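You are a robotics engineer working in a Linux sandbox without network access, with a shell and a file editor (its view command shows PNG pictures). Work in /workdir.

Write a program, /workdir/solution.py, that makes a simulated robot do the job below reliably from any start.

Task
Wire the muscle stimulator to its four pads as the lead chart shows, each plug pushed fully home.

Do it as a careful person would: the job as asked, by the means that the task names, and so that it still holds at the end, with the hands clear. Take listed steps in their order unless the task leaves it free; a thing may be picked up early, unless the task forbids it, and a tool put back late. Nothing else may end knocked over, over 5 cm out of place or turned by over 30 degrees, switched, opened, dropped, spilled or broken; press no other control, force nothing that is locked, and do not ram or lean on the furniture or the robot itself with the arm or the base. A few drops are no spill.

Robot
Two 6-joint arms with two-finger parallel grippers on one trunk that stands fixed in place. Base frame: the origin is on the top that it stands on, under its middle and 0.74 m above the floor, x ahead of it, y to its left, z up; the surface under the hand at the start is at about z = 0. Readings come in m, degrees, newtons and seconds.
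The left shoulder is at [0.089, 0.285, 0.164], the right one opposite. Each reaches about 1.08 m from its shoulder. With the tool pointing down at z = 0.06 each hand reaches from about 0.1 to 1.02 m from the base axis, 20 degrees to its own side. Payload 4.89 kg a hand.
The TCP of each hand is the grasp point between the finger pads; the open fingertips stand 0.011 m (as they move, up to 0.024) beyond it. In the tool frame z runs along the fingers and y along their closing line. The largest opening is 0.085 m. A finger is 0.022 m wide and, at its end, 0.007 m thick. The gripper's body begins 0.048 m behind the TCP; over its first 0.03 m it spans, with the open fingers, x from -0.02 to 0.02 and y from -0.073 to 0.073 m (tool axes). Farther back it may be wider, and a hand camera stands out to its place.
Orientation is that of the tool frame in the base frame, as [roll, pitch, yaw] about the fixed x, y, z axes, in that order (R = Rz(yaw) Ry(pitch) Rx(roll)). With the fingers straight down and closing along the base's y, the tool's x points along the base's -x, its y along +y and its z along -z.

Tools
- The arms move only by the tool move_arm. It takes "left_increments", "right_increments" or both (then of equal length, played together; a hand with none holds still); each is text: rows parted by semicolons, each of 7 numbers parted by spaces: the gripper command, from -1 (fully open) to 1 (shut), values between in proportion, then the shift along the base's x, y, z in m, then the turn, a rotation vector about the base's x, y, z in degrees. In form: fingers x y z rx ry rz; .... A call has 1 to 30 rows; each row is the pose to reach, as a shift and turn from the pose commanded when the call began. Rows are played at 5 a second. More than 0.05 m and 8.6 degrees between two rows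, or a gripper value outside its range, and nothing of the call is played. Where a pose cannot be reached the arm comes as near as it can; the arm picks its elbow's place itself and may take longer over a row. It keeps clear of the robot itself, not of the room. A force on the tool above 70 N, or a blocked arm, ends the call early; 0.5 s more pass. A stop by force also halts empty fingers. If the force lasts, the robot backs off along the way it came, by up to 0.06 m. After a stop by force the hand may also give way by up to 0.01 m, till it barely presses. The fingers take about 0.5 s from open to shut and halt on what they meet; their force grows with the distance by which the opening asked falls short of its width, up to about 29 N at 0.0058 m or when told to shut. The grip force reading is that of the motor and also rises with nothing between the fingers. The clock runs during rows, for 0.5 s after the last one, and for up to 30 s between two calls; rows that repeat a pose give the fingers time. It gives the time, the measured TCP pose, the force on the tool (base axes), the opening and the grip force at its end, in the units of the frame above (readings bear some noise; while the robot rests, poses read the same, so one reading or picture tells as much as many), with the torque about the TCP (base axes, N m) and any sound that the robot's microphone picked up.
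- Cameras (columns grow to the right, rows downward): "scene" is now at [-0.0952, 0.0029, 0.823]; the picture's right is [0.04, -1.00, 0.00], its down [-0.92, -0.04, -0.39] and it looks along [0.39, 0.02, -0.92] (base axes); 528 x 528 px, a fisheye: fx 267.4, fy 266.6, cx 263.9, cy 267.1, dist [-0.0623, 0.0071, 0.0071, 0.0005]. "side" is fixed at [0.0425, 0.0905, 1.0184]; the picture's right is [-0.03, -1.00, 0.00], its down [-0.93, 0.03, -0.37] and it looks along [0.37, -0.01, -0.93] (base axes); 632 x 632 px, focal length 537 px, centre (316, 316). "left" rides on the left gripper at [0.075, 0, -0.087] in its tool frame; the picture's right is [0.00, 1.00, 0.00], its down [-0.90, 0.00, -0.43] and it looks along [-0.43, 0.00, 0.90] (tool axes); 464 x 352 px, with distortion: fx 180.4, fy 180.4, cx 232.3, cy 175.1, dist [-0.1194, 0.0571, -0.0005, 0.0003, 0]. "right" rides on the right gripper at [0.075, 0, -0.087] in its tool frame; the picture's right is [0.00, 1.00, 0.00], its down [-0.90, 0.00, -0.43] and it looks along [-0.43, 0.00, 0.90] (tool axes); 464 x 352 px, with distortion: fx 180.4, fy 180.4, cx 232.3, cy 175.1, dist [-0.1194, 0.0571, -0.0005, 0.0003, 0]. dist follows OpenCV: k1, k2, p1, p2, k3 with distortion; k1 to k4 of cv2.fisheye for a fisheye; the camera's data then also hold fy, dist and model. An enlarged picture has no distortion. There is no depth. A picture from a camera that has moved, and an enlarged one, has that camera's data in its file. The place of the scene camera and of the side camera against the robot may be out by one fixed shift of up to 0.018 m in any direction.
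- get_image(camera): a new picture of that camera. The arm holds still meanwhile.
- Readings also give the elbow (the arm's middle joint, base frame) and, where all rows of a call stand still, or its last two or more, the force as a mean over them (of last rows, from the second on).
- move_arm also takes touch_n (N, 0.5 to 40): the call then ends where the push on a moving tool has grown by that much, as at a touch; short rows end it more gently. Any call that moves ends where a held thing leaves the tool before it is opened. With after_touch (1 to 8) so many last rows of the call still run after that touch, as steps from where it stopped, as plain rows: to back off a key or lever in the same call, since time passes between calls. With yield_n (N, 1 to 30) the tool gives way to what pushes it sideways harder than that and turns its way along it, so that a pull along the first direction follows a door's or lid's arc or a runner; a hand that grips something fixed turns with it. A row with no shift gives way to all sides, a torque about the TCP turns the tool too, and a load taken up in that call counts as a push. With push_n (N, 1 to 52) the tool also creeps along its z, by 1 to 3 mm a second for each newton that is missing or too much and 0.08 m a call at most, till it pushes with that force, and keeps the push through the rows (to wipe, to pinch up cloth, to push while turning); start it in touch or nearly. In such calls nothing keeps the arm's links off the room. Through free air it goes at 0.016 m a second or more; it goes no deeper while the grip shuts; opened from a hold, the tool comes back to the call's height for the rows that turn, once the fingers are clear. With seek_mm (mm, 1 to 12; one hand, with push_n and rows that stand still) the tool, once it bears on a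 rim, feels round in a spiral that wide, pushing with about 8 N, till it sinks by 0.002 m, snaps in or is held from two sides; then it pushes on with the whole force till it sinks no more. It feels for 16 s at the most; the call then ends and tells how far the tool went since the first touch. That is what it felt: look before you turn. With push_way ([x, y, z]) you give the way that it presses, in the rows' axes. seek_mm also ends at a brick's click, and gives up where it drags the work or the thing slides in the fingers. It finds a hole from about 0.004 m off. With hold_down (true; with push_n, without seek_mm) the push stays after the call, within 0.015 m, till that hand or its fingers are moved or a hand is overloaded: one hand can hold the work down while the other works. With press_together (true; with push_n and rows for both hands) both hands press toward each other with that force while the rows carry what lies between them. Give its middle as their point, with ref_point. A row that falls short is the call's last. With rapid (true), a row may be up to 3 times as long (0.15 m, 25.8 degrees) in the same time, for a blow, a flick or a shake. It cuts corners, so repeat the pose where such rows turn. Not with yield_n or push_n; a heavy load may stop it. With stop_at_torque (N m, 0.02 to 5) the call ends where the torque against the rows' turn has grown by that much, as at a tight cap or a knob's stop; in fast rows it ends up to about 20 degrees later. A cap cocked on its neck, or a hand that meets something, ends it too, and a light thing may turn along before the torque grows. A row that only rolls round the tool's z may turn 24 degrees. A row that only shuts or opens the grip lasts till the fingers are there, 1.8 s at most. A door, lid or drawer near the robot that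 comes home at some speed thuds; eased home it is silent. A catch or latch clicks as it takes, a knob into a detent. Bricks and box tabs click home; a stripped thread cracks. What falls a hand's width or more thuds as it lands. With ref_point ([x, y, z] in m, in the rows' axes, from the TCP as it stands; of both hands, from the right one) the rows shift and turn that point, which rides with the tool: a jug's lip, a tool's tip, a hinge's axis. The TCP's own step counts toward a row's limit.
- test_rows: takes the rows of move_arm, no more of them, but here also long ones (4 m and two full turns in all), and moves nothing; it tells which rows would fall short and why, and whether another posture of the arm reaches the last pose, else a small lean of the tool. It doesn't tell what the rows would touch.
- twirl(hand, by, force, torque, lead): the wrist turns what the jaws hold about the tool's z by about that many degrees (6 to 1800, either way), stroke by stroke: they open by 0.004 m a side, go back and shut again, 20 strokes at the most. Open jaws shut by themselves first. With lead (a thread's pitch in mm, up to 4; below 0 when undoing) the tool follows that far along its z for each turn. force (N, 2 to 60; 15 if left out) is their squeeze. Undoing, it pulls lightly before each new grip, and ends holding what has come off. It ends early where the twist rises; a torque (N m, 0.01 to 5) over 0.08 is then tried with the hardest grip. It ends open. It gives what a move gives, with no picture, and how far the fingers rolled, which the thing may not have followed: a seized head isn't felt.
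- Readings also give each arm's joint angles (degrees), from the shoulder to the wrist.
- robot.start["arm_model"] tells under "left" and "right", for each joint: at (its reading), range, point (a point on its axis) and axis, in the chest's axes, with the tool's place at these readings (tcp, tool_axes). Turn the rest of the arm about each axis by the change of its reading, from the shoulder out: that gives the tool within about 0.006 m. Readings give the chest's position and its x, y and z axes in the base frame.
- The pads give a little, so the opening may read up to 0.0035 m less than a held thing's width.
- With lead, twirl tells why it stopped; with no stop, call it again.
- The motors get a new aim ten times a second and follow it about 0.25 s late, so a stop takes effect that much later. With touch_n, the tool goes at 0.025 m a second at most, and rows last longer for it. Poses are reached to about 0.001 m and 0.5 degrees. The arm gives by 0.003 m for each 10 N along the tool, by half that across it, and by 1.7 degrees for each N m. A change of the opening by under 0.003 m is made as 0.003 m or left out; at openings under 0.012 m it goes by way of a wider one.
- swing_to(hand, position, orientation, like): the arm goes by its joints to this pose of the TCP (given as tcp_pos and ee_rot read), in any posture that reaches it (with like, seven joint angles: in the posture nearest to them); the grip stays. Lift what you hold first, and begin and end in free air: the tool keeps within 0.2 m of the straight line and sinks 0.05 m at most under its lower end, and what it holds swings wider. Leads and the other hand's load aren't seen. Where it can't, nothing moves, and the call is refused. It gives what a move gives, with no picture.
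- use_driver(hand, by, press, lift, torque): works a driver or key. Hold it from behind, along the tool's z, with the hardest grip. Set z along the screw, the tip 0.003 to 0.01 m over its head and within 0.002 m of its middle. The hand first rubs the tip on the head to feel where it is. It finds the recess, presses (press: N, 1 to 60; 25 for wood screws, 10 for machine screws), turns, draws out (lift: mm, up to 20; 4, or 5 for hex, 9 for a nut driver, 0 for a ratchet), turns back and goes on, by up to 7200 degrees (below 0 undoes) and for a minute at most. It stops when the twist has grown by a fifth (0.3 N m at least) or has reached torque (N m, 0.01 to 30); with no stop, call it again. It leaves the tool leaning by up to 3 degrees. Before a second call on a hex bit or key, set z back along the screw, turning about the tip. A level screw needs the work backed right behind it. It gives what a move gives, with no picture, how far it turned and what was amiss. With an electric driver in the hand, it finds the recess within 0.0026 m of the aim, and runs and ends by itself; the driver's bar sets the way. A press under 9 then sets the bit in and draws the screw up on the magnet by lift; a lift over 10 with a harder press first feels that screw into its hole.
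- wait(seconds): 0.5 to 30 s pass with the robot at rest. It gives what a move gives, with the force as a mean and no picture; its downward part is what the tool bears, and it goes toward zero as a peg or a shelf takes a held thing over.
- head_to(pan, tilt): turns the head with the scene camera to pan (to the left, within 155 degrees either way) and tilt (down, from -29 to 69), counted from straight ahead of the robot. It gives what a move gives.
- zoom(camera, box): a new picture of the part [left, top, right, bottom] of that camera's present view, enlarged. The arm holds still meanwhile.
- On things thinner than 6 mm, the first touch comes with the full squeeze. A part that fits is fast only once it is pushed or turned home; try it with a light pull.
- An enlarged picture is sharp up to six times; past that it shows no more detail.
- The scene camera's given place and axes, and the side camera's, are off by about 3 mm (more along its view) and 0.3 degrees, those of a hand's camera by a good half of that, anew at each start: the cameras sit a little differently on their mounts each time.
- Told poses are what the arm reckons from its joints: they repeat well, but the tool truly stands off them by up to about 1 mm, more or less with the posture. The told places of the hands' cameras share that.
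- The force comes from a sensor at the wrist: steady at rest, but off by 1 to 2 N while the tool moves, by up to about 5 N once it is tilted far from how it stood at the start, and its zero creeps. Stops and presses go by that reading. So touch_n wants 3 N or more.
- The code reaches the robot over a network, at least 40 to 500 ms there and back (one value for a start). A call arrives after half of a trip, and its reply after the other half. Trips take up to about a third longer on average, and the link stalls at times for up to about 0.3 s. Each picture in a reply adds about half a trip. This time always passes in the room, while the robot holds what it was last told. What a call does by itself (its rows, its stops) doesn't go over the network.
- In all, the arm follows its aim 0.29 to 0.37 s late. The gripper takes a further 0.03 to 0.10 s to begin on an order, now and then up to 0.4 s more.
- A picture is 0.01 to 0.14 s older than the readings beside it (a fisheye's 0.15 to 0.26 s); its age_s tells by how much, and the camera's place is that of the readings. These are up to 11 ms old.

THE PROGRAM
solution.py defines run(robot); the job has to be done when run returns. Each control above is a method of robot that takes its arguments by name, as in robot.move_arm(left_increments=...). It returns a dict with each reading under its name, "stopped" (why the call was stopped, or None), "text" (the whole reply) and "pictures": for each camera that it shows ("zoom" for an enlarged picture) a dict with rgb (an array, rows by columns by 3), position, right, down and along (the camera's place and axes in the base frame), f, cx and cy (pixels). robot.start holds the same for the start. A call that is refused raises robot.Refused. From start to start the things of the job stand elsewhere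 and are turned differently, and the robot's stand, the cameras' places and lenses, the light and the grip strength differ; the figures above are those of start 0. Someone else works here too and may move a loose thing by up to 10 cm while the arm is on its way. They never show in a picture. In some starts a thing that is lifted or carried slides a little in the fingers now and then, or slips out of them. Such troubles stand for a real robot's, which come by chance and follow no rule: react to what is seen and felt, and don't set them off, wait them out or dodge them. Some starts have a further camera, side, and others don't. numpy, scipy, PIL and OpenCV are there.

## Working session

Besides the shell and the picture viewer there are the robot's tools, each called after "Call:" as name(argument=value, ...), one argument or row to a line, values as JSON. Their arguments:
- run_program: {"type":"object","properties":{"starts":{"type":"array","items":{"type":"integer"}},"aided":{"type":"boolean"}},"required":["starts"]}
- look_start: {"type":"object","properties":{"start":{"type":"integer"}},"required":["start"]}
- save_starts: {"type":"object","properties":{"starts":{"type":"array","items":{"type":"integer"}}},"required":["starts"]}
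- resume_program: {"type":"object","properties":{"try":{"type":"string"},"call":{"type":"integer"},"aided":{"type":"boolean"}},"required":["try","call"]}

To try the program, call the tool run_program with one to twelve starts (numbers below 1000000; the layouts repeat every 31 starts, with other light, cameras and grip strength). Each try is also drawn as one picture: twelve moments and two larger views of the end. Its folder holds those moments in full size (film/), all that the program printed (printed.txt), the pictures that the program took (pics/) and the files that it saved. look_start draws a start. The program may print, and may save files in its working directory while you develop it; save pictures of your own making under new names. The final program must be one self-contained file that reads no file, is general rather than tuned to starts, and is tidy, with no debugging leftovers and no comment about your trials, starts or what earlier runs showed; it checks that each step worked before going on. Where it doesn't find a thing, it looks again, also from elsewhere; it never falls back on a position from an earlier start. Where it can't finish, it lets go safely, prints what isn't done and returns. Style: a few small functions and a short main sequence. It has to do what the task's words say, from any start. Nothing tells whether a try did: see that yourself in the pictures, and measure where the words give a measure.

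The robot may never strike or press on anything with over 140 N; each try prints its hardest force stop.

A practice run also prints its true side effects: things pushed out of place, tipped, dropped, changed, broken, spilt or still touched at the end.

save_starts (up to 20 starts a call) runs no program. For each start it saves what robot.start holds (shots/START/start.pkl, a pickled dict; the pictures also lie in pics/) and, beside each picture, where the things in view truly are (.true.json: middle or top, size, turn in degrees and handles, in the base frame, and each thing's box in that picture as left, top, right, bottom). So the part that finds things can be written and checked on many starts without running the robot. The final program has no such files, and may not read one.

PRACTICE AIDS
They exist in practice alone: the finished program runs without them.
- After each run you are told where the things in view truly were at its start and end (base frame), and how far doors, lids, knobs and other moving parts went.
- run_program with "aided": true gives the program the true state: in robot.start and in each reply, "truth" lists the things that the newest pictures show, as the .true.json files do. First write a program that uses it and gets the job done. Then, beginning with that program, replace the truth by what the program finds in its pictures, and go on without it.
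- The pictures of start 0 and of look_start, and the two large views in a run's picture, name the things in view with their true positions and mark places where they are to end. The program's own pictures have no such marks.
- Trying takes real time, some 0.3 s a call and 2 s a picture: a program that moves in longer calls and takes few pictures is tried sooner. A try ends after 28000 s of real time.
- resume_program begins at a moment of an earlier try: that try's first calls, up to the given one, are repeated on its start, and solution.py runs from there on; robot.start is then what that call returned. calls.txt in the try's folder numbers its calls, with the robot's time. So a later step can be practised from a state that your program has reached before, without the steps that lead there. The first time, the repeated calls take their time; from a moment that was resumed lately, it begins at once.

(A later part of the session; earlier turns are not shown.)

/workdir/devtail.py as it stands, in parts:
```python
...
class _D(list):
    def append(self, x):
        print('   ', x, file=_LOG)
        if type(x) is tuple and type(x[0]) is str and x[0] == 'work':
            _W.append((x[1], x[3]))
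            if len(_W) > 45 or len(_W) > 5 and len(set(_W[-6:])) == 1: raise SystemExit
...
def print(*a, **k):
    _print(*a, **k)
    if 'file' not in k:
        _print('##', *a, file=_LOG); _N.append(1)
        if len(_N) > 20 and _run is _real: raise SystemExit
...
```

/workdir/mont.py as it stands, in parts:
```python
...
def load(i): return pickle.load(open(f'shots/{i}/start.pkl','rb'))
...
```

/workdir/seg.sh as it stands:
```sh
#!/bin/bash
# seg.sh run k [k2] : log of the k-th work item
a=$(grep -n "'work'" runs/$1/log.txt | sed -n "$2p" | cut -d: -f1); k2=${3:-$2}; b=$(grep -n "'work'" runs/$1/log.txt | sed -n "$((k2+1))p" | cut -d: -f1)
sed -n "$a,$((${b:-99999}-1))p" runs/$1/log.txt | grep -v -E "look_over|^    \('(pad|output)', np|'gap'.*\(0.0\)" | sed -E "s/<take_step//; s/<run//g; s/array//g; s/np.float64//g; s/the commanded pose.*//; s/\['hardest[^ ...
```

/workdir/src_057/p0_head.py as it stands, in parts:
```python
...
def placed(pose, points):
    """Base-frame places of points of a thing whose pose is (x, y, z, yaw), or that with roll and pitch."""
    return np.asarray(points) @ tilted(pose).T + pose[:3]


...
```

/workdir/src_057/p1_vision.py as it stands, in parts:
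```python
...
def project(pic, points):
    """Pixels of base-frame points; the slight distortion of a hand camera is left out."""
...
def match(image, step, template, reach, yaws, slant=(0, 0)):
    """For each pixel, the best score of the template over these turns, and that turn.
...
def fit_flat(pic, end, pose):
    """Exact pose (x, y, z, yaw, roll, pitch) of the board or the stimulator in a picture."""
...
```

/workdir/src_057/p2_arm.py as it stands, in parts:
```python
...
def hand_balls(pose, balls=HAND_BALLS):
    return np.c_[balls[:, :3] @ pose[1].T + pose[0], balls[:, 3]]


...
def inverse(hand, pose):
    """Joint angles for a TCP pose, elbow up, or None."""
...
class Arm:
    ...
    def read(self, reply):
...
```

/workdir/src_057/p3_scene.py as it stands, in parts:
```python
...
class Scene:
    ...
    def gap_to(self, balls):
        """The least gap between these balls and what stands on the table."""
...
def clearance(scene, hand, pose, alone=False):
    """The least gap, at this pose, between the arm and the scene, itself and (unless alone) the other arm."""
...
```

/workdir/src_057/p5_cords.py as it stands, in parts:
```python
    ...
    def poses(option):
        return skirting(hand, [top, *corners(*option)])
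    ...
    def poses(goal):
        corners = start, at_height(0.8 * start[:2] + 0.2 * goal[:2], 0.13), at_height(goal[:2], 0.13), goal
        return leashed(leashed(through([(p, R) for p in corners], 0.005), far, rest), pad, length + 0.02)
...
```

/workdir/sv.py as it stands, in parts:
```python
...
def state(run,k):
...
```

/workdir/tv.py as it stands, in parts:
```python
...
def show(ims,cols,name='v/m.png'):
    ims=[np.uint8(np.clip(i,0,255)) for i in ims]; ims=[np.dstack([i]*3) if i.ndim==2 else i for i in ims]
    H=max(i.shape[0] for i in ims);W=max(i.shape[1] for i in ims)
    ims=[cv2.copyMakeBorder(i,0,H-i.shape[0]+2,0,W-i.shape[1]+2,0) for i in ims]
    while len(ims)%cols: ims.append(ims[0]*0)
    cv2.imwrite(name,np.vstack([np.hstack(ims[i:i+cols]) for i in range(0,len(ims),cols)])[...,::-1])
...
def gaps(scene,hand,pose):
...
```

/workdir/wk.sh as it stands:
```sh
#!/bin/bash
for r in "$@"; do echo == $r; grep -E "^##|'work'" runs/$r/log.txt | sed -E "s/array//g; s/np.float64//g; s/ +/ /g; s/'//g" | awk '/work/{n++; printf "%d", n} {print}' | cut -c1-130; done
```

Call:
run_program(
  starts=[31,33,34,38,39,42,43,48],
)

```text
start 31: the program ran to its end; ended at 1160 s after 518 calls; force stops 0; side effects: none; picture: runs/057_start31/film.png
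truly, at the start (base frame, m): red lead middle [0.336, -0.224, 0.004]; red plug middle [0.204, -0.156, 0.006], turned -102.0 degrees; red plug middle [0.191, -0.2, 0.006], turned -96.0 degrees; blue lead middle [0.369, -0.201, 0.003]; blue plug middle [0.235, -0.242, 0.006], turned -51.0 degrees; blue plug middle [0.243, -0.296, 0.006], turned -70.0 degrees; yellow lead middle [0.317, 0.358, 0.002]; yellow plug middle [0.168, 0.355, 0.006], turned -79.0 degrees; yellow plug middle [0.177, 0.309, 0.006], turned -79.0 degrees; green lead middle [0.437, 0.442, 0.003]; green plug middle [0.29, 0.415, 0.006], turned -70.0 degrees; green plug middle [0.307, 0.37, 0.006], turned -73.0 degrees; lead chart middle [0.585, -0.091, 0.089], turned -85.0 degrees; muscle stimulator middle [0.37, 0.195, 0.037], turned -82.0 degrees; leaflet middle [0.881, -0.23, 0.133], turned 90.0 degrees
truly, at the end (base frame, m): red lead middle [0.177, 0.019, 0.04]; red plug middle [0.138, 0.002, 0.04], turned 51.0 degrees; red plug middle [0.257, 0.199, 0.036], turned 118.0 degrees; blue lead middle [0.214, 0.076, 0.031]; blue plug middle [0.248, -0.034, 0.04], turned 48.0 degrees; blue plug middle [0.277, 0.161, 0.036], turned -63.0 degrees; yellow lead middle [0.251, 0.033, 0.041]; yellow plug middle [0.298, 0.122, 0.036], turned -63.0 degrees; yellow plug middle [0.186, -0.074, 0.04], turned -52.0 degrees; green lead middle [0.243, 0.136, 0.05]; green plug middle [0.2, 0.042, 0.04], turned 26.0 degrees; green plug middle [0.317, 0.083, 0.036], turned -62.0 degrees

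start 33: the program ran to its end; ended at 1108 s after 493 calls; force stops 1, the hardest at 70 N; side effects: none; picture: runs/057_start33/film.png
truly, at the start (base frame, m): red lead middle [0.241, 0.224, 0.002]; red plug middle [0.113, 0.149, 0.006], turned -50.0 degrees; red plug middle [0.142, 0.113, 0.006], turned -51.0 degrees; blue lead middle [0.389, 0.022, 0.002]; blue plug middle [0.242, 0.045, 0.006], turned -90.0 degrees; blue plug middle [0.242, -0.001, 0.006], turned -90.0 degrees; yellow lead middle [0.429, 0.727, 0.002]; yellow plug middle [0.289, 0.779, 0.006], turned -101.0 degrees; yellow plug middle [0.28, 0.734, 0.006], turned -101.0 degrees; green lead middle [0.319, 0.622, 0.002]; green plug middle [0.175, 0.662, 0.006], turned -96.0 degrees; green plug middle [0.17, 0.616, 0.006], turned -96.0 degrees; clear tube middle [0.295, -0.125, 0.064], turned 180.0 degrees; lead chart middle [0.529, 0.222, 0.089], turned -88.0 degrees; clear tube middle [0.295, -0.185, 0.064], turned 180.0 degrees; pad board middle [0.29, 0.254, 0.016], turned -84.0 degrees
truly, at the end (base frame, m): red lead middle [0.271, 0.391, 0.054]; red plug middle [0.283, 0.532, 0.036], turned -83.0 degrees; red plug middle [0.238, 0.274, 0.04], turned -26.0 degrees; blue lead middle [0.307, 0.346, 0.05]; blue plug middle [0.289, 0.488, 0.036], turned 99.0 degrees; blue plug middle [0.336, 0.211, 0.04], turned -64.0 degrees; yellow lead middle [0.254, 0.306, 0.06]; yellow plug middle [0.265, 0.189, 0.04], turned 123.0 degrees; yellow plug middle [0.295, 0.445, 0.036], turned -82.0 degrees; green lead middle [0.234, 0.298, 0.034]; green plug middle [0.309, 0.297, 0.04], turned -153.0 degrees; green plug middle [0.3, 0.401, 0.036], turned -66.0 degrees

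start 34: the program ran to its end; ended at 1012 s after 501 calls; force stops 0; side effects: none; picture: runs/057_start34/film.png
truly, at the start (base frame, m): red lead middle [0.331, -0.249, 0.002]; red plug middle [0.205, -0.191, 0.006], turned -122.0 degrees; red plug middle [0.18, -0.23, 0.006], turned -122.0 degrees; blue lead middle [0.474, -0.312, 0.002]; blue plug middle [0.327, -0.29, 0.006], turned -90.0 degrees; blue plug middle [0.327, -0.336, 0.006], turned -90.0 degrees; yellow lead middle [0.38, 0.563, 0.002]; yellow plug middle [0.234, 0.531, 0.006], turned -69.0 degrees; yellow plug middle [0.251, 0.488, 0.006], turned -69.0 degrees; green lead middle [0.242, 0.353, 0.002]; green plug middle [0.111, 0.281, 0.006], turned -53.0 degrees; green plug middle [0.138, 0.245, 0.006], turned -53.0 degrees; lead chart middle [0.622, 0.042, 0.089], turned -86.0 degrees; muscle stimulator middle [0.382, 0.198, 0.037], turned -96.0 degrees; leaflet middle [0.881, -0.23, 0.133], turned 90.0 degrees
truly, at the end (base frame, m): red lead middle [0.212, 0.169, 0.031]; red plug middle [0.129, 0.093, 0.04], turned 129.0 degrees; red plug middle [0.325, 0.272, 0.036], turned 83.0 degrees; blue lead middle [0.171, 0.123, 0.034]; blue plug middle [0.319, 0.228, 0.036], turned 83.0 degrees; blue plug middle [0.227, 0.029, 0.04], turned -106.0 degrees; yellow lead middle [0.225, 0.075, 0.038]; yellow plug middle [0.156, 0.007, 0.04], turned 100.0 degrees; yellow plug middle [0.314, 0.184, 0.036], turned 83.0 degrees; green lead middle [0.265, 0.188, 0.021]; green plug middle [0.201, 0.115, 0.04], turned -38.0 degrees; green plug middle [0.308, 0.141, 0.036], turned 83.0 degrees
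green lead: something lies in the way of the fingers
green lead: something lies in the way of the fingers
yellow lead: a cord lies across its plug

start 38: the program ran to its end; ended at 1130 s after 531 calls; force stops 0; side effects: none; picture: runs/057_start38/film.png
truly, at the start (base frame, m): red lead middle [0.465, 0.011, 0.002]; red plug middle [0.356, 0.012, 0.006], turned -73.0 degrees; red plug middle [0.37, -0.031, 0.006], turned -73.0 degrees; blue lead middle [0.293, -0.109, 0.002]; blue plug middle [0.166, -0.046, 0.006], turned -121.0 degrees; blue plug middle [0.143, -0.086, 0.006], turned -121.0 degrees; yellow lead middle [0.289, 0.583, 0.002]; yellow plug middle [0.168, 0.57, 0.006], turned -111.0 degrees; yellow plug middle [0.152, 0.527, 0.006], turned -111.0 degrees; green lead middle [0.455, 0.596, 0.002]; green plug middle [0.308, 0.573, 0.006], turned -73.0 degrees; green plug middle [0.321, 0.53, 0.006], turned -73.0 degrees; lead chart middle [0.575, 0.093, 0.089], turned -89.0 degrees; clear tube middle [0.345, -0.225, 0.064], turned 180.0 degrees; clear tube middle [0.345, -0.285, 0.064], turned 180.0 degrees; pad board middle [0.229, 0.149, 0.014], turned -94.0 degrees
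truly, at the end (base frame, m): red lead middle [0.204, 0.284, 0.044]; red plug middle [0.271, 0.453, 0.036], turned 91.0 degrees; red plug middle [0.196, 0.197, 0.04], turned 153.0 degrees; blue lead middle [0.282, 0.259, 0.058]; blue plug middle [0.262, 0.101, 0.04], turned -97.0 degrees; blue plug middle [0.271, 0.41, 0.036], turned -90.0 degrees; yellow lead middle [0.16, 0.22, 0.035]; yellow plug middle [0.189, 0.107, 0.04], turned -80.0 degrees; yellow plug middle [0.271, 0.366, 0.036], turned 90.0 degrees; green lead middle [0.278, 0.275, 0.029]; green plug middle [0.269, 0.191, 0.04], turned -143.0 degrees; green plug middle [0.271, 0.322, 0.036], turned -91.0 degrees
red lead: it is not in the fingers

start 39: the program ran to its end; ended at 1009 s after 464 calls; force stops 0; side effects: none; picture: runs/057_start39/film.png
truly, at the start (base frame, m): red lead middle [0.275, 0.02, 0.002]; red plug middle [0.145, 0.093, 0.006], turned -110.0 degrees; red plug middle [0.129, 0.05, 0.006], turned -110.0 degrees; blue lead middle [0.506, -0.187, 0.002]; blue plug middle [0.374, -0.117, 0.006], turned -109.0 degrees; blue plug middle [0.359, -0.16, 0.006], turned -109.0 degrees; yellow lead middle [0.444, 0.604, 0.004]; yellow plug middle [0.315, 0.679, 0.006], turned -106.0 degrees; yellow plug middle [0.298, 0.636, 0.006], turned -105.0 degrees; green lead middle [0.324, 0.595, 0.003]; green plug middle [0.177, 0.573, 0.006], turned -73.0 degrees; green plug middle [0.19, 0.528, 0.006], turned -72.0 degrees; lead chart middle [0.612, 0.179, 0.089], turned -84.0 degrees; pad board middle [0.341, 0.156, 0.015], turned -91.0 degrees; clear tube middle [0.345, -0.225, 0.064], turned 180.0 degrees; muscle stimulator middle [0.385, 0.404, 0.037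], turned -87.0 degrees
truly, at the end (base frame, m): red lead middle [0.309, 0.317, 0.04]; red plug middle [0.296, 0.222, 0.04], turned -1.0 degrees; red plug middle [0.314, 0.463, 0.036], turned -86.0 degrees; blue lead middle [0.337, 0.278, 0.057]; blue plug middle [0.349, 0.119, 0.04], turned -81.0 degrees; blue plug middle [0.317, 0.419, 0.036], turned -86.0 degrees; yellow lead middle [0.222, 0.26, 0.047]; yellow plug middle [0.277, 0.134, 0.04], turned 48.0 degrees; yellow plug middle [0.319, 0.375, 0.036], turned -89.0 degrees; green lead middle [0.279, 0.227, 0.028]; green plug middle [0.368, 0.207, 0.04], turned 141.0 degrees; green plug middle [0.322, 0.331, 0.036], turned -86.0 degrees

start 42: the program ran to its end; ended at 1041 s after 422 calls; force stops 0; side effects: none; picture: runs/057_start42/film.png
truly, at the start (base frame, m): red lead middle [0.328, -0.045, 0.002]; red plug middle [0.185, -0.004, 0.006], turned -97.0 degrees; red plug middle [0.179, -0.05, 0.006], turned -97.0 degrees; blue lead middle [0.486, -0.162, 0.002]; blue plug middle [0.35, -0.1, 0.006], turned -106.0 degrees; blue plug middle [0.338, -0.144, 0.006], turned -106.0 degrees; yellow lead middle [0.453, 0.624, 0.002]; yellow plug middle [0.329, 0.707, 0.006], turned -115.0 degrees; yellow plug middle [0.309, 0.665, 0.006], turned -115.0 degrees; green lead middle [0.34, 0.429, 0.002]; green plug middle [0.2, 0.481, 0.006], turned -102.0 degrees; green plug middle [0.191, 0.437, 0.006], turned -102.0 degrees; lead chart middle [0.575, 0.189, 0.089], turned -85.0 degrees; clear tube middle [0.345, -0.225, 0.064], turned 180.0 degrees; leaflet middle [0.881, -0.03, 0.133], turned 90.0 degrees; muscle stimulator middle [0.336, 0.394, 0.038], turned -89.0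 degrees
truly, at the end (base frame, m): red lead middle [0.281, 0.311, 0.073]; red plug middle [0.227, 0.201, 0.04], turned 104.0 degrees; red plug middle [0.268, 0.458, 0.037], turned 92.0 degrees; blue lead middle [0.292, 0.277, 0.072]; blue plug middle [0.268, 0.414, 0.037], turned 92.0 degrees; blue plug middle [0.295, 0.106, 0.04], turned 86.0 degrees; yellow lead middle [0.231, 0.255, 0.047]; yellow plug middle [0.267, 0.371, 0.037], turned 89.0 degrees; yellow plug middle [0.221, 0.111, 0.04], turned 84.0 degrees; green lead middle [0.339, 0.429, 0.002]; green plug middle [0.199, 0.481, 0.006], turned -102.0 degrees; green plug middle [0.191, 0.437, 0.006], turned -102.0 degrees
green lead: something lies in the way of the fingers
green lead: something lies in the way of the fingers
green lead: something lies in the way of the fingers
green lead: something lies in the way of the fingers
green lead: there is no room to move it
green lead: there is no room to move it
green lead: there is no room to move it
green lead: there is no room to move it
green lead: there is no room to move it
green lead: there is no room to move it
no lead can be worked on
green lead: something lies in the way of the fingers
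green lead: something lies in the way of the fingers
green lead: there is no room to move it
no lead can be worked on
green lead: something lies in the way of the fingers
green lead: something lies in the way of the fingers
green lead: there is no room to move it
no lead can be worked on
green lead: something lies in the way of the fingers

start 43: the program ran to its end; ended at 929 s after 423 calls; force stops 0; side effects: none; picture: runs/057_start43/film.png
truly, at the start (base frame, m): red lead middle [0.328, 0.017, 0.002]; red plug middle [0.182, 0.048, 0.006], turned -93.0 degrees; red plug middle [0.18, 0.002, 0.006], turned -93.0 degrees; blue lead middle [0.494, -0.032, 0.002]; blue plug middle [0.345, -0.026, 0.006], turned -83.0 degrees; blue plug middle [0.351, -0.072, 0.006], turned -83.0 degrees; yellow lead middle [0.397, 0.786, 0.002]; yellow plug middle [0.251, 0.755, 0.006], turned -69.0 degrees; yellow plug middle [0.267, 0.712, 0.006], turned -69.0 degrees; green lead middle [0.372, 0.631, 0.002]; green plug middle [0.224, 0.647, 0.006], turned -87.0 degrees; green plug middle [0.226, 0.601, 0.006], turned -87.0 degrees; muscle stimulator middle [0.355, 0.451, 0.037], turned -86.0 degrees; clear tube middle [0.345, -0.175, 0.064], turned 180.0 degrees; pad board middle [0.322, 0.209, 0.014], turned -95.0 degrees; lead chart middle [0.594, 0.167, 0.089], turned -90.0 degrees
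truly, at the end (base frame, m): red lead middle [0.283, 0.411, 0.062]; red plug middle [0.289, 0.257, 0.04], turned -44.0 degrees; red plug middle [0.286, 0.514, 0.036], turned -87.0 degrees; blue lead middle [0.333, 0.327, 0.076]; blue plug middle [0.354, 0.16, 0.04], turned 172.0 degrees; blue plug middle [0.288, 0.47, 0.036], turned -87.0 degrees; yellow lead middle [0.285, 0.316, 0.068]; yellow plug middle [0.281, 0.167, 0.04], turned -77.0 degrees; yellow plug middle [0.29, 0.427, 0.036], turned -86.0 degrees; green lead middle [0.24, 0.251, 0.029]; green plug middle [0.363, 0.25, 0.04], turned 132.0 degrees; green plug middle [0.293, 0.383, 0.036], turned 94.0 degrees
green lead: the left arm did not get there: stopped in row 20 (left hand): the held thing left the tool; the commanded pose is now the measured one

start 48: the program ran to its end; ended at 1068 s after 493 calls; force stops 0; side effects: none; picture: runs/057_start48/film.png
truly, at the start (base frame, m): red lead middle [0.274, 0.053, 0.002]; red plug middle [0.15, 0.137, 0.006], turned -115.0 degrees; red plug middle [0.131, 0.095, 0.006], turned -115.0 degrees; blue lead middle [0.389, -0.109, 0.002]; blue plug middle [0.266, -0.024, 0.006], turned -116.0 degrees; blue plug middle [0.246, -0.066, 0.006], turned -116.0 degrees; yellow lead middle [0.394, 0.772, 0.002]; yellow plug middle [0.252, 0.727, 0.006], turned -64.0 degrees; yellow plug middle [0.272, 0.686, 0.006], turned -64.0 degrees; green lead middle [0.392, 0.605, 0.002]; green plug middle [0.246, 0.575, 0.006], turned -69.0 degrees; green plug middle [0.262, 0.532, 0.006], turned -69.0 degrees; clear tube middle [0.345, -0.175, 0.064], turned 180.0 degrees; clear tube middle [0.345, -0.235, 0.064], turned 180.0 degrees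; pad board middle [0.295, 0.204, 0.015], turned -88.0 degrees; yellow ball middle [0.265, -0.175, 0.017], turned 180.0 degrees
truly, at the end (base frame, m): red lead middle [0.246, 0.402, 0.033]; red plug middle [0.309, 0.489, 0.036], turned -68.0 degrees; red plug middle [0.257, 0.245, 0.04], turned 122.0 degrees; blue lead middle [0.292, 0.294, 0.036]; blue plug middle [0.326, 0.448, 0.036], turned 112.0 degrees; blue plug middle [0.336, 0.159, 0.04], turned -67.0 degrees; yellow lead middle [0.29, 0.277, 0.044]; yellow plug middle [0.342, 0.407, 0.036], turned -70.0 degrees; yellow plug middle [0.263, 0.155, 0.04], turned 169.0 degrees; green lead middle [0.329, 0.216, 0.032]; green plug middle [0.359, 0.367, 0.036], turned -67.0 degrees; green plug middle [0.331, 0.249, 0.04], turned 142.0 degrees
```

```bash
cd /workdir; ./wk.sh 057_start42 | head -40; W=170 ./seg.sh 057_start42 1 2 | head -40; python sv.py 057_start42 1 2 3 4
```

```text
== 057_start42
1 (work, green, [pad, output], move_lead, ([ 0.195 , 0.4345, 0. , 170. ]), )
## green lead: something lies in the way of the fingers
2 (work, green, [pad, output], move_lead, ([ 0.204 , 0.4795, 0. , 170. ]), )
## green lead: something lies in the way of the fingers
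3 (work, green, [pad, output], move_lead, ([ 0.195 , 0.4345, 0. , 170. ]), )
## green lead: something lies in the way of the fingers
4 (work, green, [pad, output], move_lead, ([ 0.204 , 0.4795, 0. , 170. ]), )
## green lead: something lies in the way of the fingers
## green lead: there is no room to move it
5 (work, red, [pad, output], plug_in, ([ 0.186 , -0.0065, 0. , 170. ]), (pad, left, 48))
6 (work, red, [output], plug_in, ([ 0.171, -0.056, 0. , 220. ]), (output, left, -20))
## green lead: there is no room to move it
7 (work, blue, [pad, output], move_lead, ([ 0.5865, -0.1775, 0. , 130. ]), )
## green lead: there is no room to move it
8 (work, blue, [pad, output], plug_in, ([ 0.3315, -0.0365, 0. , 170. ]), (pad, left, 42))
9 (work, blue, [output], plug_in, ([ 0.3585, -0.0935, 0. , 260. ]), (output, right, 7))
## green lead: there is no room to move it
10 (work, yellow, [pad, output], move_lead, ([ 0.5445, 0.6025, 0. , 150. ]), )
## green lead: there is no room to move it
11 (work, yellow, [pad, output], plug_in, ([ 0.3345, -0.056 , 0. , 170. ]), (pad, left, 36))
12 (work, yellow, [output], plug_in, ([ 0.3705, -0.101 , 0. , 270. ]), (output, right, 7))
## green lead: there is no room to move it
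13## no lead can be worked on
14 (work, green, [pad, output], move_lead, ([ 0.2025, 0.481 , 0. , 170. ]), )
## green lead: something lies in the way of the fingers
15 (work, green, [pad, output], move_lead, ([ 0.2025, 0.481 , 0. , 170. ]), )
## green lead: something lies in the way of the fingers
## green lead: there is no room to move it
16## no lead can be worked on
17 (work, green, [pad, output], move_lead, ([ 0.204 , 0.4795, 0. , 170. ]), )
## green lead: something lies in the way of the fingers
18 (work, green, [pad, output], move_lead, ([ 0.204 , 0.4795, 0. , 170. ]), )
## green lead: something lies in the way of the fingers
## green lead: there is no room to move it
19## no lead can be worked on
20 (work, green, [pad, output], move_lead, ([ 0.2025, 0.481 , 0. , 170. ]), )
## green lead: something lies in the way of the fingers
21 (work, green, [pad, output], move_lead, ([ 0.2025, 0.481 , 0. , 170. ]), )
 ('work', 'green', ['pad', 'output'], 'move_lead', ([ 0.195 , 0.4345, 0. , 170. ]), '')
27 t62 travel<pinch<move_lead l [0.2902 0.3968 0.1472] [178, -32, 164] F [-1.2, -1.7, -0.2] w 0.0255 0.1 
28 t63 travel<pinch<move_lead l [0.2501 0.4245 0.0991] [-180, -35, 170] F [-1.9, -1.3, -0.1] w 0.0255 0.0 
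29 z016 look<sight<pinch left real 75
30 t65 come_down<pinch<move_lead l [0.2023 0.4336 0.045 ] [180, -35, 167] F [-1.8, -2.1, 0.1] w 0.0255 0.1 
31 t67 come_down<pinch<move_lead l [0.2002 0.4348 0.0372] [180, -35, 167] F [-2.1, -1.0, 1.5] w 0.0255 0.0 row 4 (left hand): TOUCH; the c
## green lead: something lies in the way of the fingers
32 t68 grip<release<let_go l [0.2002 0.4348 0.0373] [180, -35, 167] F [-2.3, -1.5, 0.9] w 0.0255 0.0 
33 t70 let_go<withdraw l [0.2273 0.4277 0.1491] [180, -35, 167] F [-1.7, -1.7, -0.2] w 0.0255 0.0 
34 t75 travel<retire<withdraw l [-0.0397 0.2138 0.6718] [-180, 0, 100] F [0.2, -0.2, -0.3] w 0.0255 0.0 
 ('landing', 'left', ([ 0.204 , 0.4795, 0. , 170. ]), (0, 35), (0.004999999999999993), (([ 0.415, 0.16 , 0. , -90. ]), 180))
 ('state', {'red': [], 'blue': [], 'yellow': [], 'green': []})
 ('work', 'green', ['pad', 'output'], 'move_lead', ([ 0.204 , 0.4795, 0. , 170. ]), '')
38 t93 travel<pinch<move_lead l [0.3219 0.4226 0.1696] [178, -31, 162] F [-1.1, -1.9, -0.2] w 0.0255 0.1 
39 t95 travel<pinch<move_lead l [0.2587 0.4695 0.0991] [-180, -36, 170] F [-1.5, -1.7, 0.2] w 0.0255 0.0 
40 z020 look<sight<pinch left real 109
41 t97 come_down<pinch<move_lead l [0.2108 0.4786 0.0442] [180, -35, 167] F [-1.7, -1.4, -0.2] w 0.0255 0.0 
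42 t99 come_down<pinch<move_lead l [0.2093 0.4796 0.0378] [180, -35, 167] F [-2.1, -1.9, 0.6] w 0.0255 0.1 row 5 (left hand): TOUCH; the c
## green lead: something lies in the way of the fingers
43 t100 grip<release<let_go l [0.2093 0.4797 0.038 ] [180, -35, 167] F [-2.4, -1.9, 0.5] w 0.0255 0.1 
44 t102 let_go<withdraw l [0.2362 0.4721 0.1498] [-180, -35, 167] F [-1.7, -1.4, 0.0] w 0.0255 0.0 
45 t107 travel<retire<withdraw l [-0.0404 0.214 0.6724] [-180, 0, 100] F [0.1, -0.3, -1.0] w 0.0255 0.0 
 ('landing', 'left', ([ 0.195 , 0.4345, 0. , 170. ]), (0, 35), (0.004999999999999993), (([ 0.415, 0.16 , 0. , -90. ]), 180))
 ('state', {'red': [], 'blue': [], 'yellow': [], 'green': []})
```

View /workdir/v/m.png

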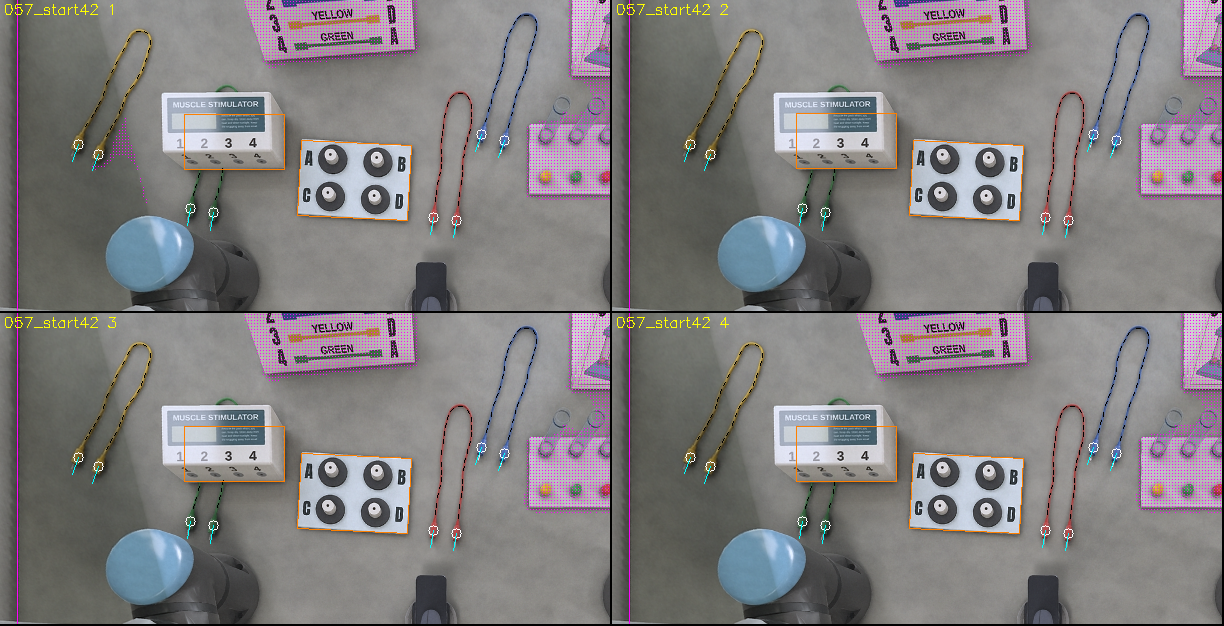

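```bash
cd /workdir && W=150 ./seg.sh 038_start11 1 | head -12; grep "'landing'" runs/038_start11/log.txt | head -1; grep "'landing'" runs/057_start42/log.txt | head -1; cat > q.py <<'EOF'
from sv import *
sc,pics=state('057_start42',1)
np.set_printoptions(precision=4)
print(sc.poses['output'])
for p,r in (([0.2002,0.4348,0.0372],[180,-35,167]),([0.2093,0.4796,0.0378],[180,-35,167]),([0.2002,0.4348,0.0245],[180,-35,167])):
    pose=np.array(p),Rotation.from_euler('xyz',r,degrees=True).as_matrix()
    print(gaps(sc,'left',pose),clearance(sc,'left',pose))
    print(np.round([sc.gap_to(b[None])*1e3 for b in hand_balls(pose)]))
ims=[Z('057_start42',k)['pic']['rgb'] for k in (16,20)]
show(ims,2)
EOF
python q.py; ls runs/057_start42/film | head -20
```

```text
    ('landing', 'left', array([  0.195 ,   0.4345,   0.    , 170.    ]), (0, 35), np.float64(0.004999999999999993), (array([  0.415,   0.16 ,   0.   , -90.   ]), 180))
[0.336 0.392 0.    0.   ]
([-26, -15, 153, 109, 111, -33], [278, 43, 66, 624, 12, 125, 162, 6, 72, 110, 325, 132]) 0.010056346807608335
[ 87.  77.  70.  59.  41.  27.  18.  94.  85.  77.  68.  55.  44.  37. 102.  87.  15.  12.  38.  77.]
([-34, -12, 152, 114, 115, -41], [255, 44, 39, 617, 6, 163, 182, 25, 98, 109, 337, 156]) 0.005746462797751158
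[66. 66. 61. 50. 34. 22. 21. 85. 76. 68. 58. 46. 35. 29. 62. 77.  6.  8. 38. 77.]
([-26, -12, 154, 113, 111, -33], [278, 31, 57, 624, 1, 118, 158, 6, 75, 113, 335, 148]) 0.0008825774526867031
[87. 77. 70. 59. 41. 26. 13. 94. 85. 77. 68. 55. 43. 34. 93. 76. 15.  1. 25. 64.]
00_0s.png
01_22s.png
02_68s.png
03_135s.png
04_203s.png
05_260s.png
06_327s.png
07_420s.png
08_520s.png
09_723s.png
10_884s.png
11_1041s.pngsed: -e expression #1, char 1: unknown command: ','
```

View /workdir/v/m.png

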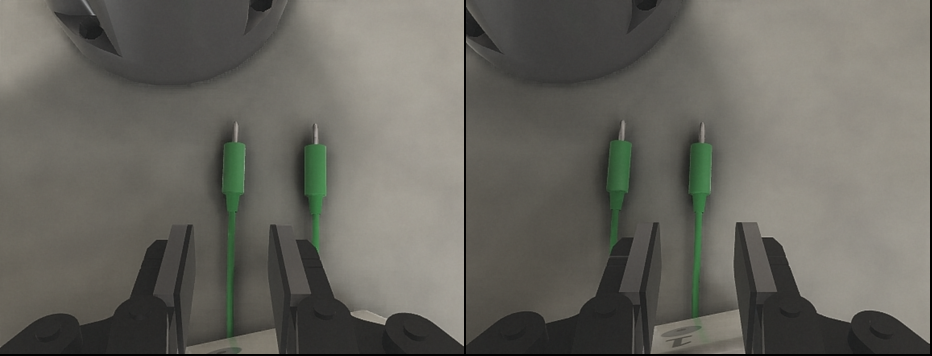

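View /workdir/runs/057_start42/film/02_68s.png

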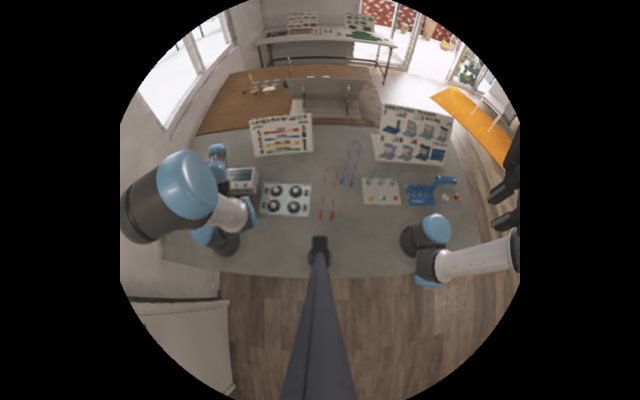

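```bash
cd /workdir && for r in runs/0[345]*; do [ -f $r/log.txt ] && grep -B1 -H "something lies in the way" $r/log.txt | grep come_down | sed -E 's/runs.//; s/.log.txt-/ /; s/<take_step//; s/ +/ /g' | cut -c1-135; done; echo; for r in runs/0[345]*; do [ -f $r/log.txt ] && grep -H "grip<take<pinch" $r/log.txt | grep -E "\[-?1[78][0-9], -3[3-7], " | sed -E 's/runs.//; s/.log.txt:/ /; s/ +/ /g' | cut -c1-120; done
```

```text
030_start14 292 t575 come_down<pick_plug<plug_in l [0.0532 0.0706 0.0432] [180, -7, -47] F [-0.3, -0.5, 0.2] w 0.0255 0.0 
030_start14 306 t598 come_down<pick_plug<plug_in l [0.0541 0.0694 0.0453] [-180, -7, -47] F [-0.7, 0.1, 0.7] w 0.0255 0.1 
030_start14 631 t1276 come_down<pick_plug<plug_in l [0.1946 0.0366 0.0304] [-180, 5, 53] F [0.4, 1.7, 2.2] w 0.0262 0.6 ['hardest press
030_start5 674 t1366 come_down<pinch<tug_cord l [0.2064 0.5116 0.0362] [-180, -35, 157] F [-0.3, -1.7, -0.1] w 0.0204 0.0 row 4 (left h
033_start14 277 t593 come_down<pinch<move_lead r [0.3051 0.0856 0.0346] [180, -20, -150] F [0.0, -0.3, 1.0] w 0.0205 0.0 row 6 (right h
033_start14 326 t731 come_down<pick_plug<plug_in l [0.2448 0.6636 0.0325] [180, 12, -170] F [-1.0, 0.0, 1.9] w 0.0258 0.8 row 6 (left h
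033_start14 391 t848 come_down<pinch<move_lead r [0.2791 0.0801 0.0351] [-180, 20, 0] F [0.3, -0.6, 2.0] w 0.0198 0.0 row 5 (right hand
033_start14 447 t977 come_down<pinch<move_lead r [0.22 0.0646 0.0341] [-180, -20, -153] F [0.2, -0.5, 1.9] w 0.0255 0.1 row 6 (right ha
033_start14 502 t1096 come_down<pinch<move_lead r [0.2581 0.0772 0.0343] [180, 35, -6] F [0.9, -1.2, 1.5] w 0.0198 0.0 row 6 (right han
033_start14 516 t1138 come_down<pinch<move_lead l [0.3569 0.5877 0.031 ] [-180, 35, 17] F [0.5, 0.7, 1.0] w 0.0205 0.0 row 6 (left hand
033_start4 127 t261 come_down<pinch<move_lead l [0.2781 0.2783 0.0264] [-180, 0, 87] F [0.4, 0.3, 1.7] w 0.0201 0.1 row 6 (left hand): 
033_start4 213 t423 come_down<pinch<move_lead l [0.2429 0.2057 0.0344] [180, -20, 86] F [-0.3, 1.2, 0.8] w 0.0197 0.3 row 6 (left hand)
033_start4 256 t506 come_down<pinch<move_lead l [0.2781 0.2814 0.0263] [-180, 0, 93] F [0.5, 0.3, 1.5] w 0.0197 0.0 row 6 (left hand): 
034_start9 429 t931 come_down<pick_plug<plug_in l [0.4507 0.3781 0.0372] [180, -36, 67] F [1.1, 0.9, -1.2] w 0.0264 0.0 row 5 (left han
034_start9 443 t957 come_down<pick_plug<plug_in l [0.4509 0.3789 0.0378] [-180, -36, 67] F [0.3, 1.0, -1.3] w 0.0264 0.1 row 5 (left ha
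035_start12 242 t465 come_down<pick_plug<plug_in l [0.1903 0.0374 0.0331] [180, -48, -180] F [2.1, 0.6, -1.3] w 0.026 0.0 row 5 (left h
035_start12 252 t485 come_down<pick_plug<plug_in r [0.1904 0.0141 0.0281] [180, -42, -180] F [0.9, -2.1, 2.8] w 0.0264 0.1 row 6 (right
035_start12 263 t506 come_down<pick_plug<plug_in l [0.1888 0.0373 0.0272] [180, -55, 180] F [1.8, 1.0, 1.1] w 0.026 0.1 row 5 (left han
046_start76 299 t715 come_down<pick_plug<plug_in r [ 0.2446 -0.0474 0.0303] [-180, -48, -147] F [-1.8, 0.8, 4.3] w 0.0255 0.0 row 6 (ri
046_start76 310 t741 come_down<pick_plug<plug_in r [ 0.2478 -0.0453 0.0338] [-180, -48, -144] F [-2.0, 1.2, 4.4] w 0.0255 0.0 row 5 (ri
047_start107 65 t154 come_down<pinch<move_lead l [0.2072 0.4987 0.0368] [180, -35, 163] F [-1.5, -0.5, -0.1] w 0.02 0.1 row 4 (left han
047_start107 492 t1196 come_down<pick_plug<plug_in l [0.2127 0.0486 0.0279] [180, -42, 157] F [1.4, -0.6, 2.1] w 0.0264 0.5 row 6 (left
047_start144 63 t140 come_down<pick_plug<plug_in l [0.1618 0.0068 0.0281] [-180, -48, 173] F [-0.1, 0.1, 2.4] w 0.026 0.2 row 6 (left h
047_start144 73 t159 come_down<pick_plug<plug_in l [0.16 0.0078 0.0286] [-180, -42, 173] F [0.0, 0.6, 3.5] w 0.026 0.1 row 6 (left hand
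052_start138 527 t1125 come_down<pinch<move_lead l [0.2273 0.4558 0.0376] [180, -35, 151] F [-1.0, -1.8, 1.4] w 0.0196 0.0 ['stops so f
052_start138 556 t1203 come_down<pinch<move_lead l [0.2314 0.459 0.0375] [180, -35, 174] F [-0.3, -1.5, 2.1] w 0.02 0.0 ['stops so far:
052_start175 77 t172 come_down<pick_plug<plug_in r [0.1592 0.0069 0.0294] [-179, -42, 174] F [-0.1, -2.4, 0.8] w 0.026 0.0 row 6 (right
052_start175 88 t195 come_down<pick_plug<plug_in l [0.1628 0.0048 0.0274] [180, -48, 177] F [0.2, 0.2, 1.1] w 0.026 0.2 row 6 (left han
052_start175 98 t216 come_down<pick_plug<plug_in r [ 0.1519 -0.0192 0.0282] [179, -42, -170] F [-0.1, -2.6, 0.5] w 0.026 0.0 row 6 (rig
056_start206 308 t1915 come_down<pinch<move_lead r [0.1988 0.0849 0.0351] [-180, 0, 3] F [0.1, 0.2, 1.9] w 0.0204 0.1 row 6 (right hand
057_start34 121 t225 come_down<pick_plug<plug_in r [ 0.3374 -0.1108 0.0345] [-180, -42, 157] F [-0.4, -1.2, 0.2] w 0.0255 0.1 row 5 (ri
057_start34 133 t253 come_down<pick_plug<plug_in l [ 0.3411 -0.1104 0.0367] [180, -42, 157] F [1.3, -1.0, -0.3] w 0.026 0.0 row 4 (left
057_start42 31 t67 come_down<pinch<move_lead l [0.2002 0.4348 0.0372] [180, -35, 167] F [-2.1, -1.0, 1.5] w 0.0255 0.0 row 4 (left hand
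057_start42 42 t99 come_down<pinch<move_lead l [0.2093 0.4796 0.0378] [180, -35, 167] F [-2.1, -1.9, 0.6] w 0.0255 0.1 row 5 (left hand
057_start42 53 t132 come_down<pinch<move_lead l [0.1996 0.4342 0.038 ] [-180, -35, 167] F [-2.1, -1.5, 0.9] w 0.0255 0.0 row 4 (left ha
057_start42 64 t165 come_down<pinch<move_lead l [0.209 0.4801 0.0375] [180, -35, 167] F [-2.1, -1.6, 1.6] w 0.0255 0.0 row 5 (left hand
057_start42 357 t850 come_down<pinch<move_lead l [0.2071 0.4775 0.0369] [180, -34, 147] F [-1.1, -1.9, 0.7] w 0.0261 0.1 row 5 (left ha
057_start42 369 t890 come_down<pinch<move_lead l [0.2066 0.4773 0.0373] [180, -35, 147] F [-2.1, -2.3, 3.4] w 0.0261 0.0 row 5 (left ha
057_start42 386 t938 come_down<pinch<move_lead l [0.208 0.4796 0.0374] [180, -35, 167] F [-2.8, -2.0, 2.3] w 0.0261 0.0 row 4 (left han
057_start42 398 t977 come_down<pinch<move_lead l [0.2077 0.4795 0.0378] [-180, -35, 167] F [-1.7, -1.1, 0.9] w 0.0261 0.0 row 5 (left h
057_start42 415 t1026 come_down<pinch<move_lead l [0.206 0.4771 0.0377] [-180, -35, 147] F [-2.6, -2.5, 1.8] w 0.0261 0.0 row 4 (left h

030_start14 454 t920 grip<take<pinch l [0.1904 0.3707 0.0261] [180, -35, 124] F [-0.4, 0.5, 0.1] w 0.0019 40.8 ['hardest
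030_start5 277 t550 grip<take<pinch l [0.2452 0.5739 0.0261] [-180, -35, 144] F [-0.5, -0.9, 0.6] w 0.0024 29.7 
030_start5 481 t955 grip<take<pinch l [0.1925 0.4833 0.026 ] [180, -35, 158] F [0.8, -2.7, 4.5] w 0.0024 29.5 
030_start5 508 t1009 grip<take<pinch l [0.187 0.498 0.0261] [-180, -35, 164] F [-0.3, -0.9, 0.1] w 0.0024 29.9 
030_start5 689 t1395 grip<take<pinch l [0.1928 0.52 0.026 ] [-180, -35, 170] F [0.1, -1.4, 0.5] w 0.0024 30.0 
030_start6 93 t205 grip<take<pinch l [0.3518 0.2695 0.0259] [180, -35, 70] F [-0.6, -0.9, -1.4] w 0.002 36.6 
033_start9 33 t74 grip<take<pinch l [0.1813 0.2952 0.0261] [180, -35, 167] F [-1.4, 0.7, 3.0] w 0.0119 22.4 
034_start9 34 t78 grip<take<pinch l [0.1819 0.2943 0.0265] [180, -35, 167] F [0.2, -0.9, 2.9] w 0.0116 23.2 
035_start4 161 t340 grip<take<pinch l [0.1831 0.4733 0.0263] [180, -35, -172] F [0.5, -1.5, 0.3] w 0.002 41.2 
042_start16 64 t136 grip<take<pinch l [0.2153 0.4694 0.0262] [-180, -35, -150] F [0.9, -0.9, -2.6] w 0.002 37.8 
045_start50 178 t449 grip<take<pinch l [0.148 0.2873 0.0261] [180, -35, 93] F [-1.3, -1.3, 2.4] w 0.0119 35.9 
046_start35 68 t163 grip<take<pinch l [ 0.5191 -0.0329 0.0261] [-180, -35, 20] F [1.0, -2.3, 4.2] w 0.002 25.2 
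046_start41 30 t45 grip<take<pinch l [0.1905 0.2581 0.0262] [180, -35, -177] F [-0.9, -0.1, 0.2] w 0.0017 39.9 
047_start107 597 t1447 grip<take<pinch l [0.1881 0.3147 0.0263] [180, -35, 93] F [0.5, 0.0, -0.5] w 0.002 36.2 
052_start138 108 t232 grip<take<pinch l [0.2062 0.4956 0.026 ] [-180, -35, 163] F [-0.3, -1.9, 0.7] w 0.002 28.9 
052_start138 541 t1160 grip<take<pinch l [0.2029 0.5508 0.0263] [180, -35, 159] F [-0.7, -2.4, 1.6] w 0.0112 28.8 ['stop
052_start138 569 t1236 grip<take<pinch l [0.193 0.5664 0.026 ] [-180, -35, -78] F [2.9, 0.2, 2.6] w 0.012 28.7 ['stops s
054_start169 77 t182 grip<take<pinch l [0.2105 0.4948 0.028 ] [180, -35, 163] F [-2.0, -0.5, 0.6] w 0.0024 28.5 
056_start206 66 t1322 grip<take<pinch l [0.2315 0.2332 0.0259] [180, -35, 87] F [-1.8, -2.0, 4.0] w 0.012 25.3 
```

```bash
cd /workdir && grep -n "^31 " runs/057_start42/log.txt | cut -c100-400; cat > q.py <<'EOF'
from sv import *
import re
np.set_printoptions(precision=0,suppress=True)
cases=[('057_start42',31),('057_start42',42),('057_start42',357),('047_start107',65),('052_start138',527),('052_start138',556),('052_start138',108),('054_start169',77),('042_start16',64),('046_start41',30),('052_start138',541)]
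for run,c in cases:
    L=open(f'runs/{run}/log.txt').read().split('\n')
    i=[j for j,l in enumerate(L) if l.startswith(f'{c} t')][0]
    m=re.match(r'(\d+) t\d+ (\S+) ([lr]) \[(.*?)\] \[(.*?)\]',L[i]); p=np.array(m.group(4).split(),float); R=Rotation.from_euler('xyz',eval(m.group(5)),degrees=True).as_matrix()
    k=sum("'work'" in l for l in L[:i]); sc,pics=state(run,k)
    case=fit_flat(pics[1] if sc.poses['output'][1]<0.46 else pics[2],'output',sc.poses['output']) if 0 else sc.poses['output']
    e=(placed(case,[[-0.055,v,0.075] for v in np.linspace(-0.1,0.1,201)])-p)@R
    print(run,c,'z',round(p[2],4),'q',inverse('left',(p,R)),[ (e[abs(e[:,1]-y).argmin()]*1e3) for y in (-0.05,0,0.05)], gaps(sc,'left',(p,R))[1][-5:])
EOF
python q.py
```

```text
0.0255 0.0   row 4 (left hand): TOUCH; the c
057_start42 31 z 0.0372 q [-26. -15. 153. 109. 111. -33.] [array([-56., -50., -85.]), array([-46.,  -0., -79.]), array([-37.,  50., -72.])] [6, 72, 110, 325, 132]
057_start42 42 z 0.0378 q [-34. -12. 152. 114. 115. -41.] [array([-50., -50., -81.]), array([-41.,   0., -74.]), array([-35.,  29., -70.])] [25, 98, 109, 337, 156]
057_start42 357 z 0.0369 q [-27. -16. 157. 122. 119. -55.] [array([-79., -50., -99.]), array([-52.,   0., -81.]), array([-25.,  50., -63.])] [14, 106, 111, 319, 124]
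047_start107 65 z 0.0368 q [-36. -12. 153. 118. 117. -47.] [array([-60., -50., -89.]), array([-54.,  -0., -85.]), array([-48.,  50., -80.])] [30, 111, 109, 340, 161]
052_start138 527 z 0.0376 q [-21. -11. 152. 117. 116. -45.] [array([-53., -37., -83.]), array([-44.,  -0., -77.]), array([-32.,  50., -68.])] [35, 110, 109, 337, 150]
052_start138 556 z 0.0375 q [-30.  -8. 148. 110. 110. -31.] [array([-35., -50., -70.]), array([-39.,  -0., -73.]), array([-43.,  50., -76.])] [41, 93, 113, 353, 178]
052_start138 108 z 0.026 q [-36. -10. 154. 122. 117. -47.] [array([ -60.,  -50., -102.]), array([ -59.,    0., -101.]), array([ -57.,   50., -100.])] [27, 110, 111, 351, 176]
054_start169 77 z 0.028 q [-35.  -9. 154. 121. 117. -46.] [array([-54., -50., -95.]), array([-52.,   0., -94.]), array([-51.,  50., -93.])] [30, 111, 111, 351, 177]
042_start16 64 z 0.0262 q [-50.  -8. 149. 108. 101. -16.] [array([-26., -50., -78.]), array([-37., -23., -86.]), array([-37., -23., -86.])] [10, 56, 127, 382, 218]
046_start41 30 z 0.0262 q [  4.  -7. 148. 106.  86.   6.] [array([ -75.,  -50., -112.]), array([ -82.,    0., -117.]), array([ -86.,   32., -120.])] [15, 49, 146, 353, 160]
052_start138 541 z 0.0263 q [-45.  -7. 155. 132. 122. -61.] [array([ -78.,  -50., -114.]), array([ -72.,   -0., -110.]), array([ -65.,   50., -105.])] [29, 127, 114, 380, 216]
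```

```bash
cd /workdir && cat > q.py <<'EOF'
from tv import *
import json
im=cv2.imread('start0/pics/000_side.png')[...,::-1]; j=json.load(open('start0/pics/000_side.json')); print({k:v for k,v in j.items() if k!='rgb'})
pic={k:np.array(v) if isinstance(v,list) else v for k,v in j.items()}
ims=[]
for p in ([0.553,-0.0936,0.3317],[0.4823,0.3732,0.3081]):
    R=np.diag([-1.,1,-1]); c=project(pic,np.array(p)+R@[0,0,-0.09]).astype(int); S=4
    x0,y0=max(c[0]-70,0),max(c[1]-70,0)
    crop=cv2.resize(im[y0:y0+140,x0:x0+140],None,fx=S,fy=S,interpolation=cv2.INTER_CUBIC).copy()
    for t,col in (([0,0,0],(255,0,0)),([-0.055,0,-0.086],(255,255,0)),([0.075,0,-0.087],(0,255,0))):
        u=(project(pic,np.array(p)+R@t)-[x0,y0]+0.5)*S; cv2.circle(crop,tuple(u.astype(int).tolist()),4,col,1)
    ims.append(crop)
show(ims,2)
EOF
python q.py; grep -n "HAND_BALLS =" -A4 src_0*/p2_arm.py | grep "0.081" | head
```

```text
{'position': [0.0425, 0.0905, 1.0184], 'right': [-0.0306, -0.9995, 0.0], 'down': [-0.9299, 0.0284, -0.3667], 'along': [0.3666, -0.0112, -0.9303], 'f': 536.8, 'cx': 316.0, 'cy': 316.0, 'age_s': 0.035}
src_021/p2_arm.py-15-    (0.081, 0, -0.1, 0.026), (0.05, 0, -0.125, 0.02), (0, 0, -0.1, 0.04), (0, 0, -0.14, 0.04), (0, 0, -0.19, 0.042)])
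src_022/p2_arm.py-15-    (0.081, 0, -0.1, 0.026), (0.05, 0, -0.125, 0.02), (0, 0, -0.1, 0.04), (0, 0, -0.14, 0.04), (0, 0, -0.19, 0.042)])
src_023/p2_arm.py-15-    (0.081, 0, -0.1, 0.026), (0.05, 0, -0.125, 0.02), (0, 0, -0.1, 0.04), (0, 0, -0.14, 0.04), (0, 0, -0.19, 0.042)])
src_028/p2_arm.py-15-    (0.081, 0, -0.1, 0.026), (0.05, 0, -0.125, 0.02), (0, 0, -0.1, 0.04), (0, 0, -0.14, 0.04), (0, 0, -0.19, 0.042)])
src_030/p2_arm.py-15-    (0.081, 0, -0.1, 0.026), (0.05, 0, -0.125, 0.02), (0, 0, -0.1, 0.04), (0, 0, -0.14, 0.04), (0, 0, -0.19, 0.042)])
src_033/p2_arm.py-15-    (0.081, 0, -0.1, 0.026), (0.05, 0, -0.125, 0.02), (-0.016, 0, -0.06, 0.02), (0, 0, -0.1, 0.04), (0, 0, -0.14, 0.04),
src_034/p2_arm.py-14-    (0.081, 0, -0.1, 0.026), (0.05, 0, -0.125, 0.02), (-0.016, 0, -0.06, 0.02), (0, 0, -0.1, 0.04), (0, 0, -0.14, 0.04),
src_035/p2_arm.py-14-    (0.081, 0, -0.1, 0.026), (0.05, 0, -0.125, 0.02), (-0.016, 0, -0.06, 0.02), (0, 0, -0.1, 0.04), (0, 0, -0.14, 0.04),
src_042/p2_arm.py-15-    (0.081, 0, -0.1, 0.026), (0.05, 0, -0.125, 0.02), (-0.016, 0, -0.06, 0.02), (0, 0, -0.1, 0.04), (0, 0, -0.14, 0.04),
src_045/p2_arm.py-15-    (0.081, 0, -0.1, 0.026), (0.05, 0, -0.125, 0.02), (-0.016, 0, -0.06, 0.02), (0, 0, -0.1, 0.04), (0, 0, -0.14, 0.04),
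```

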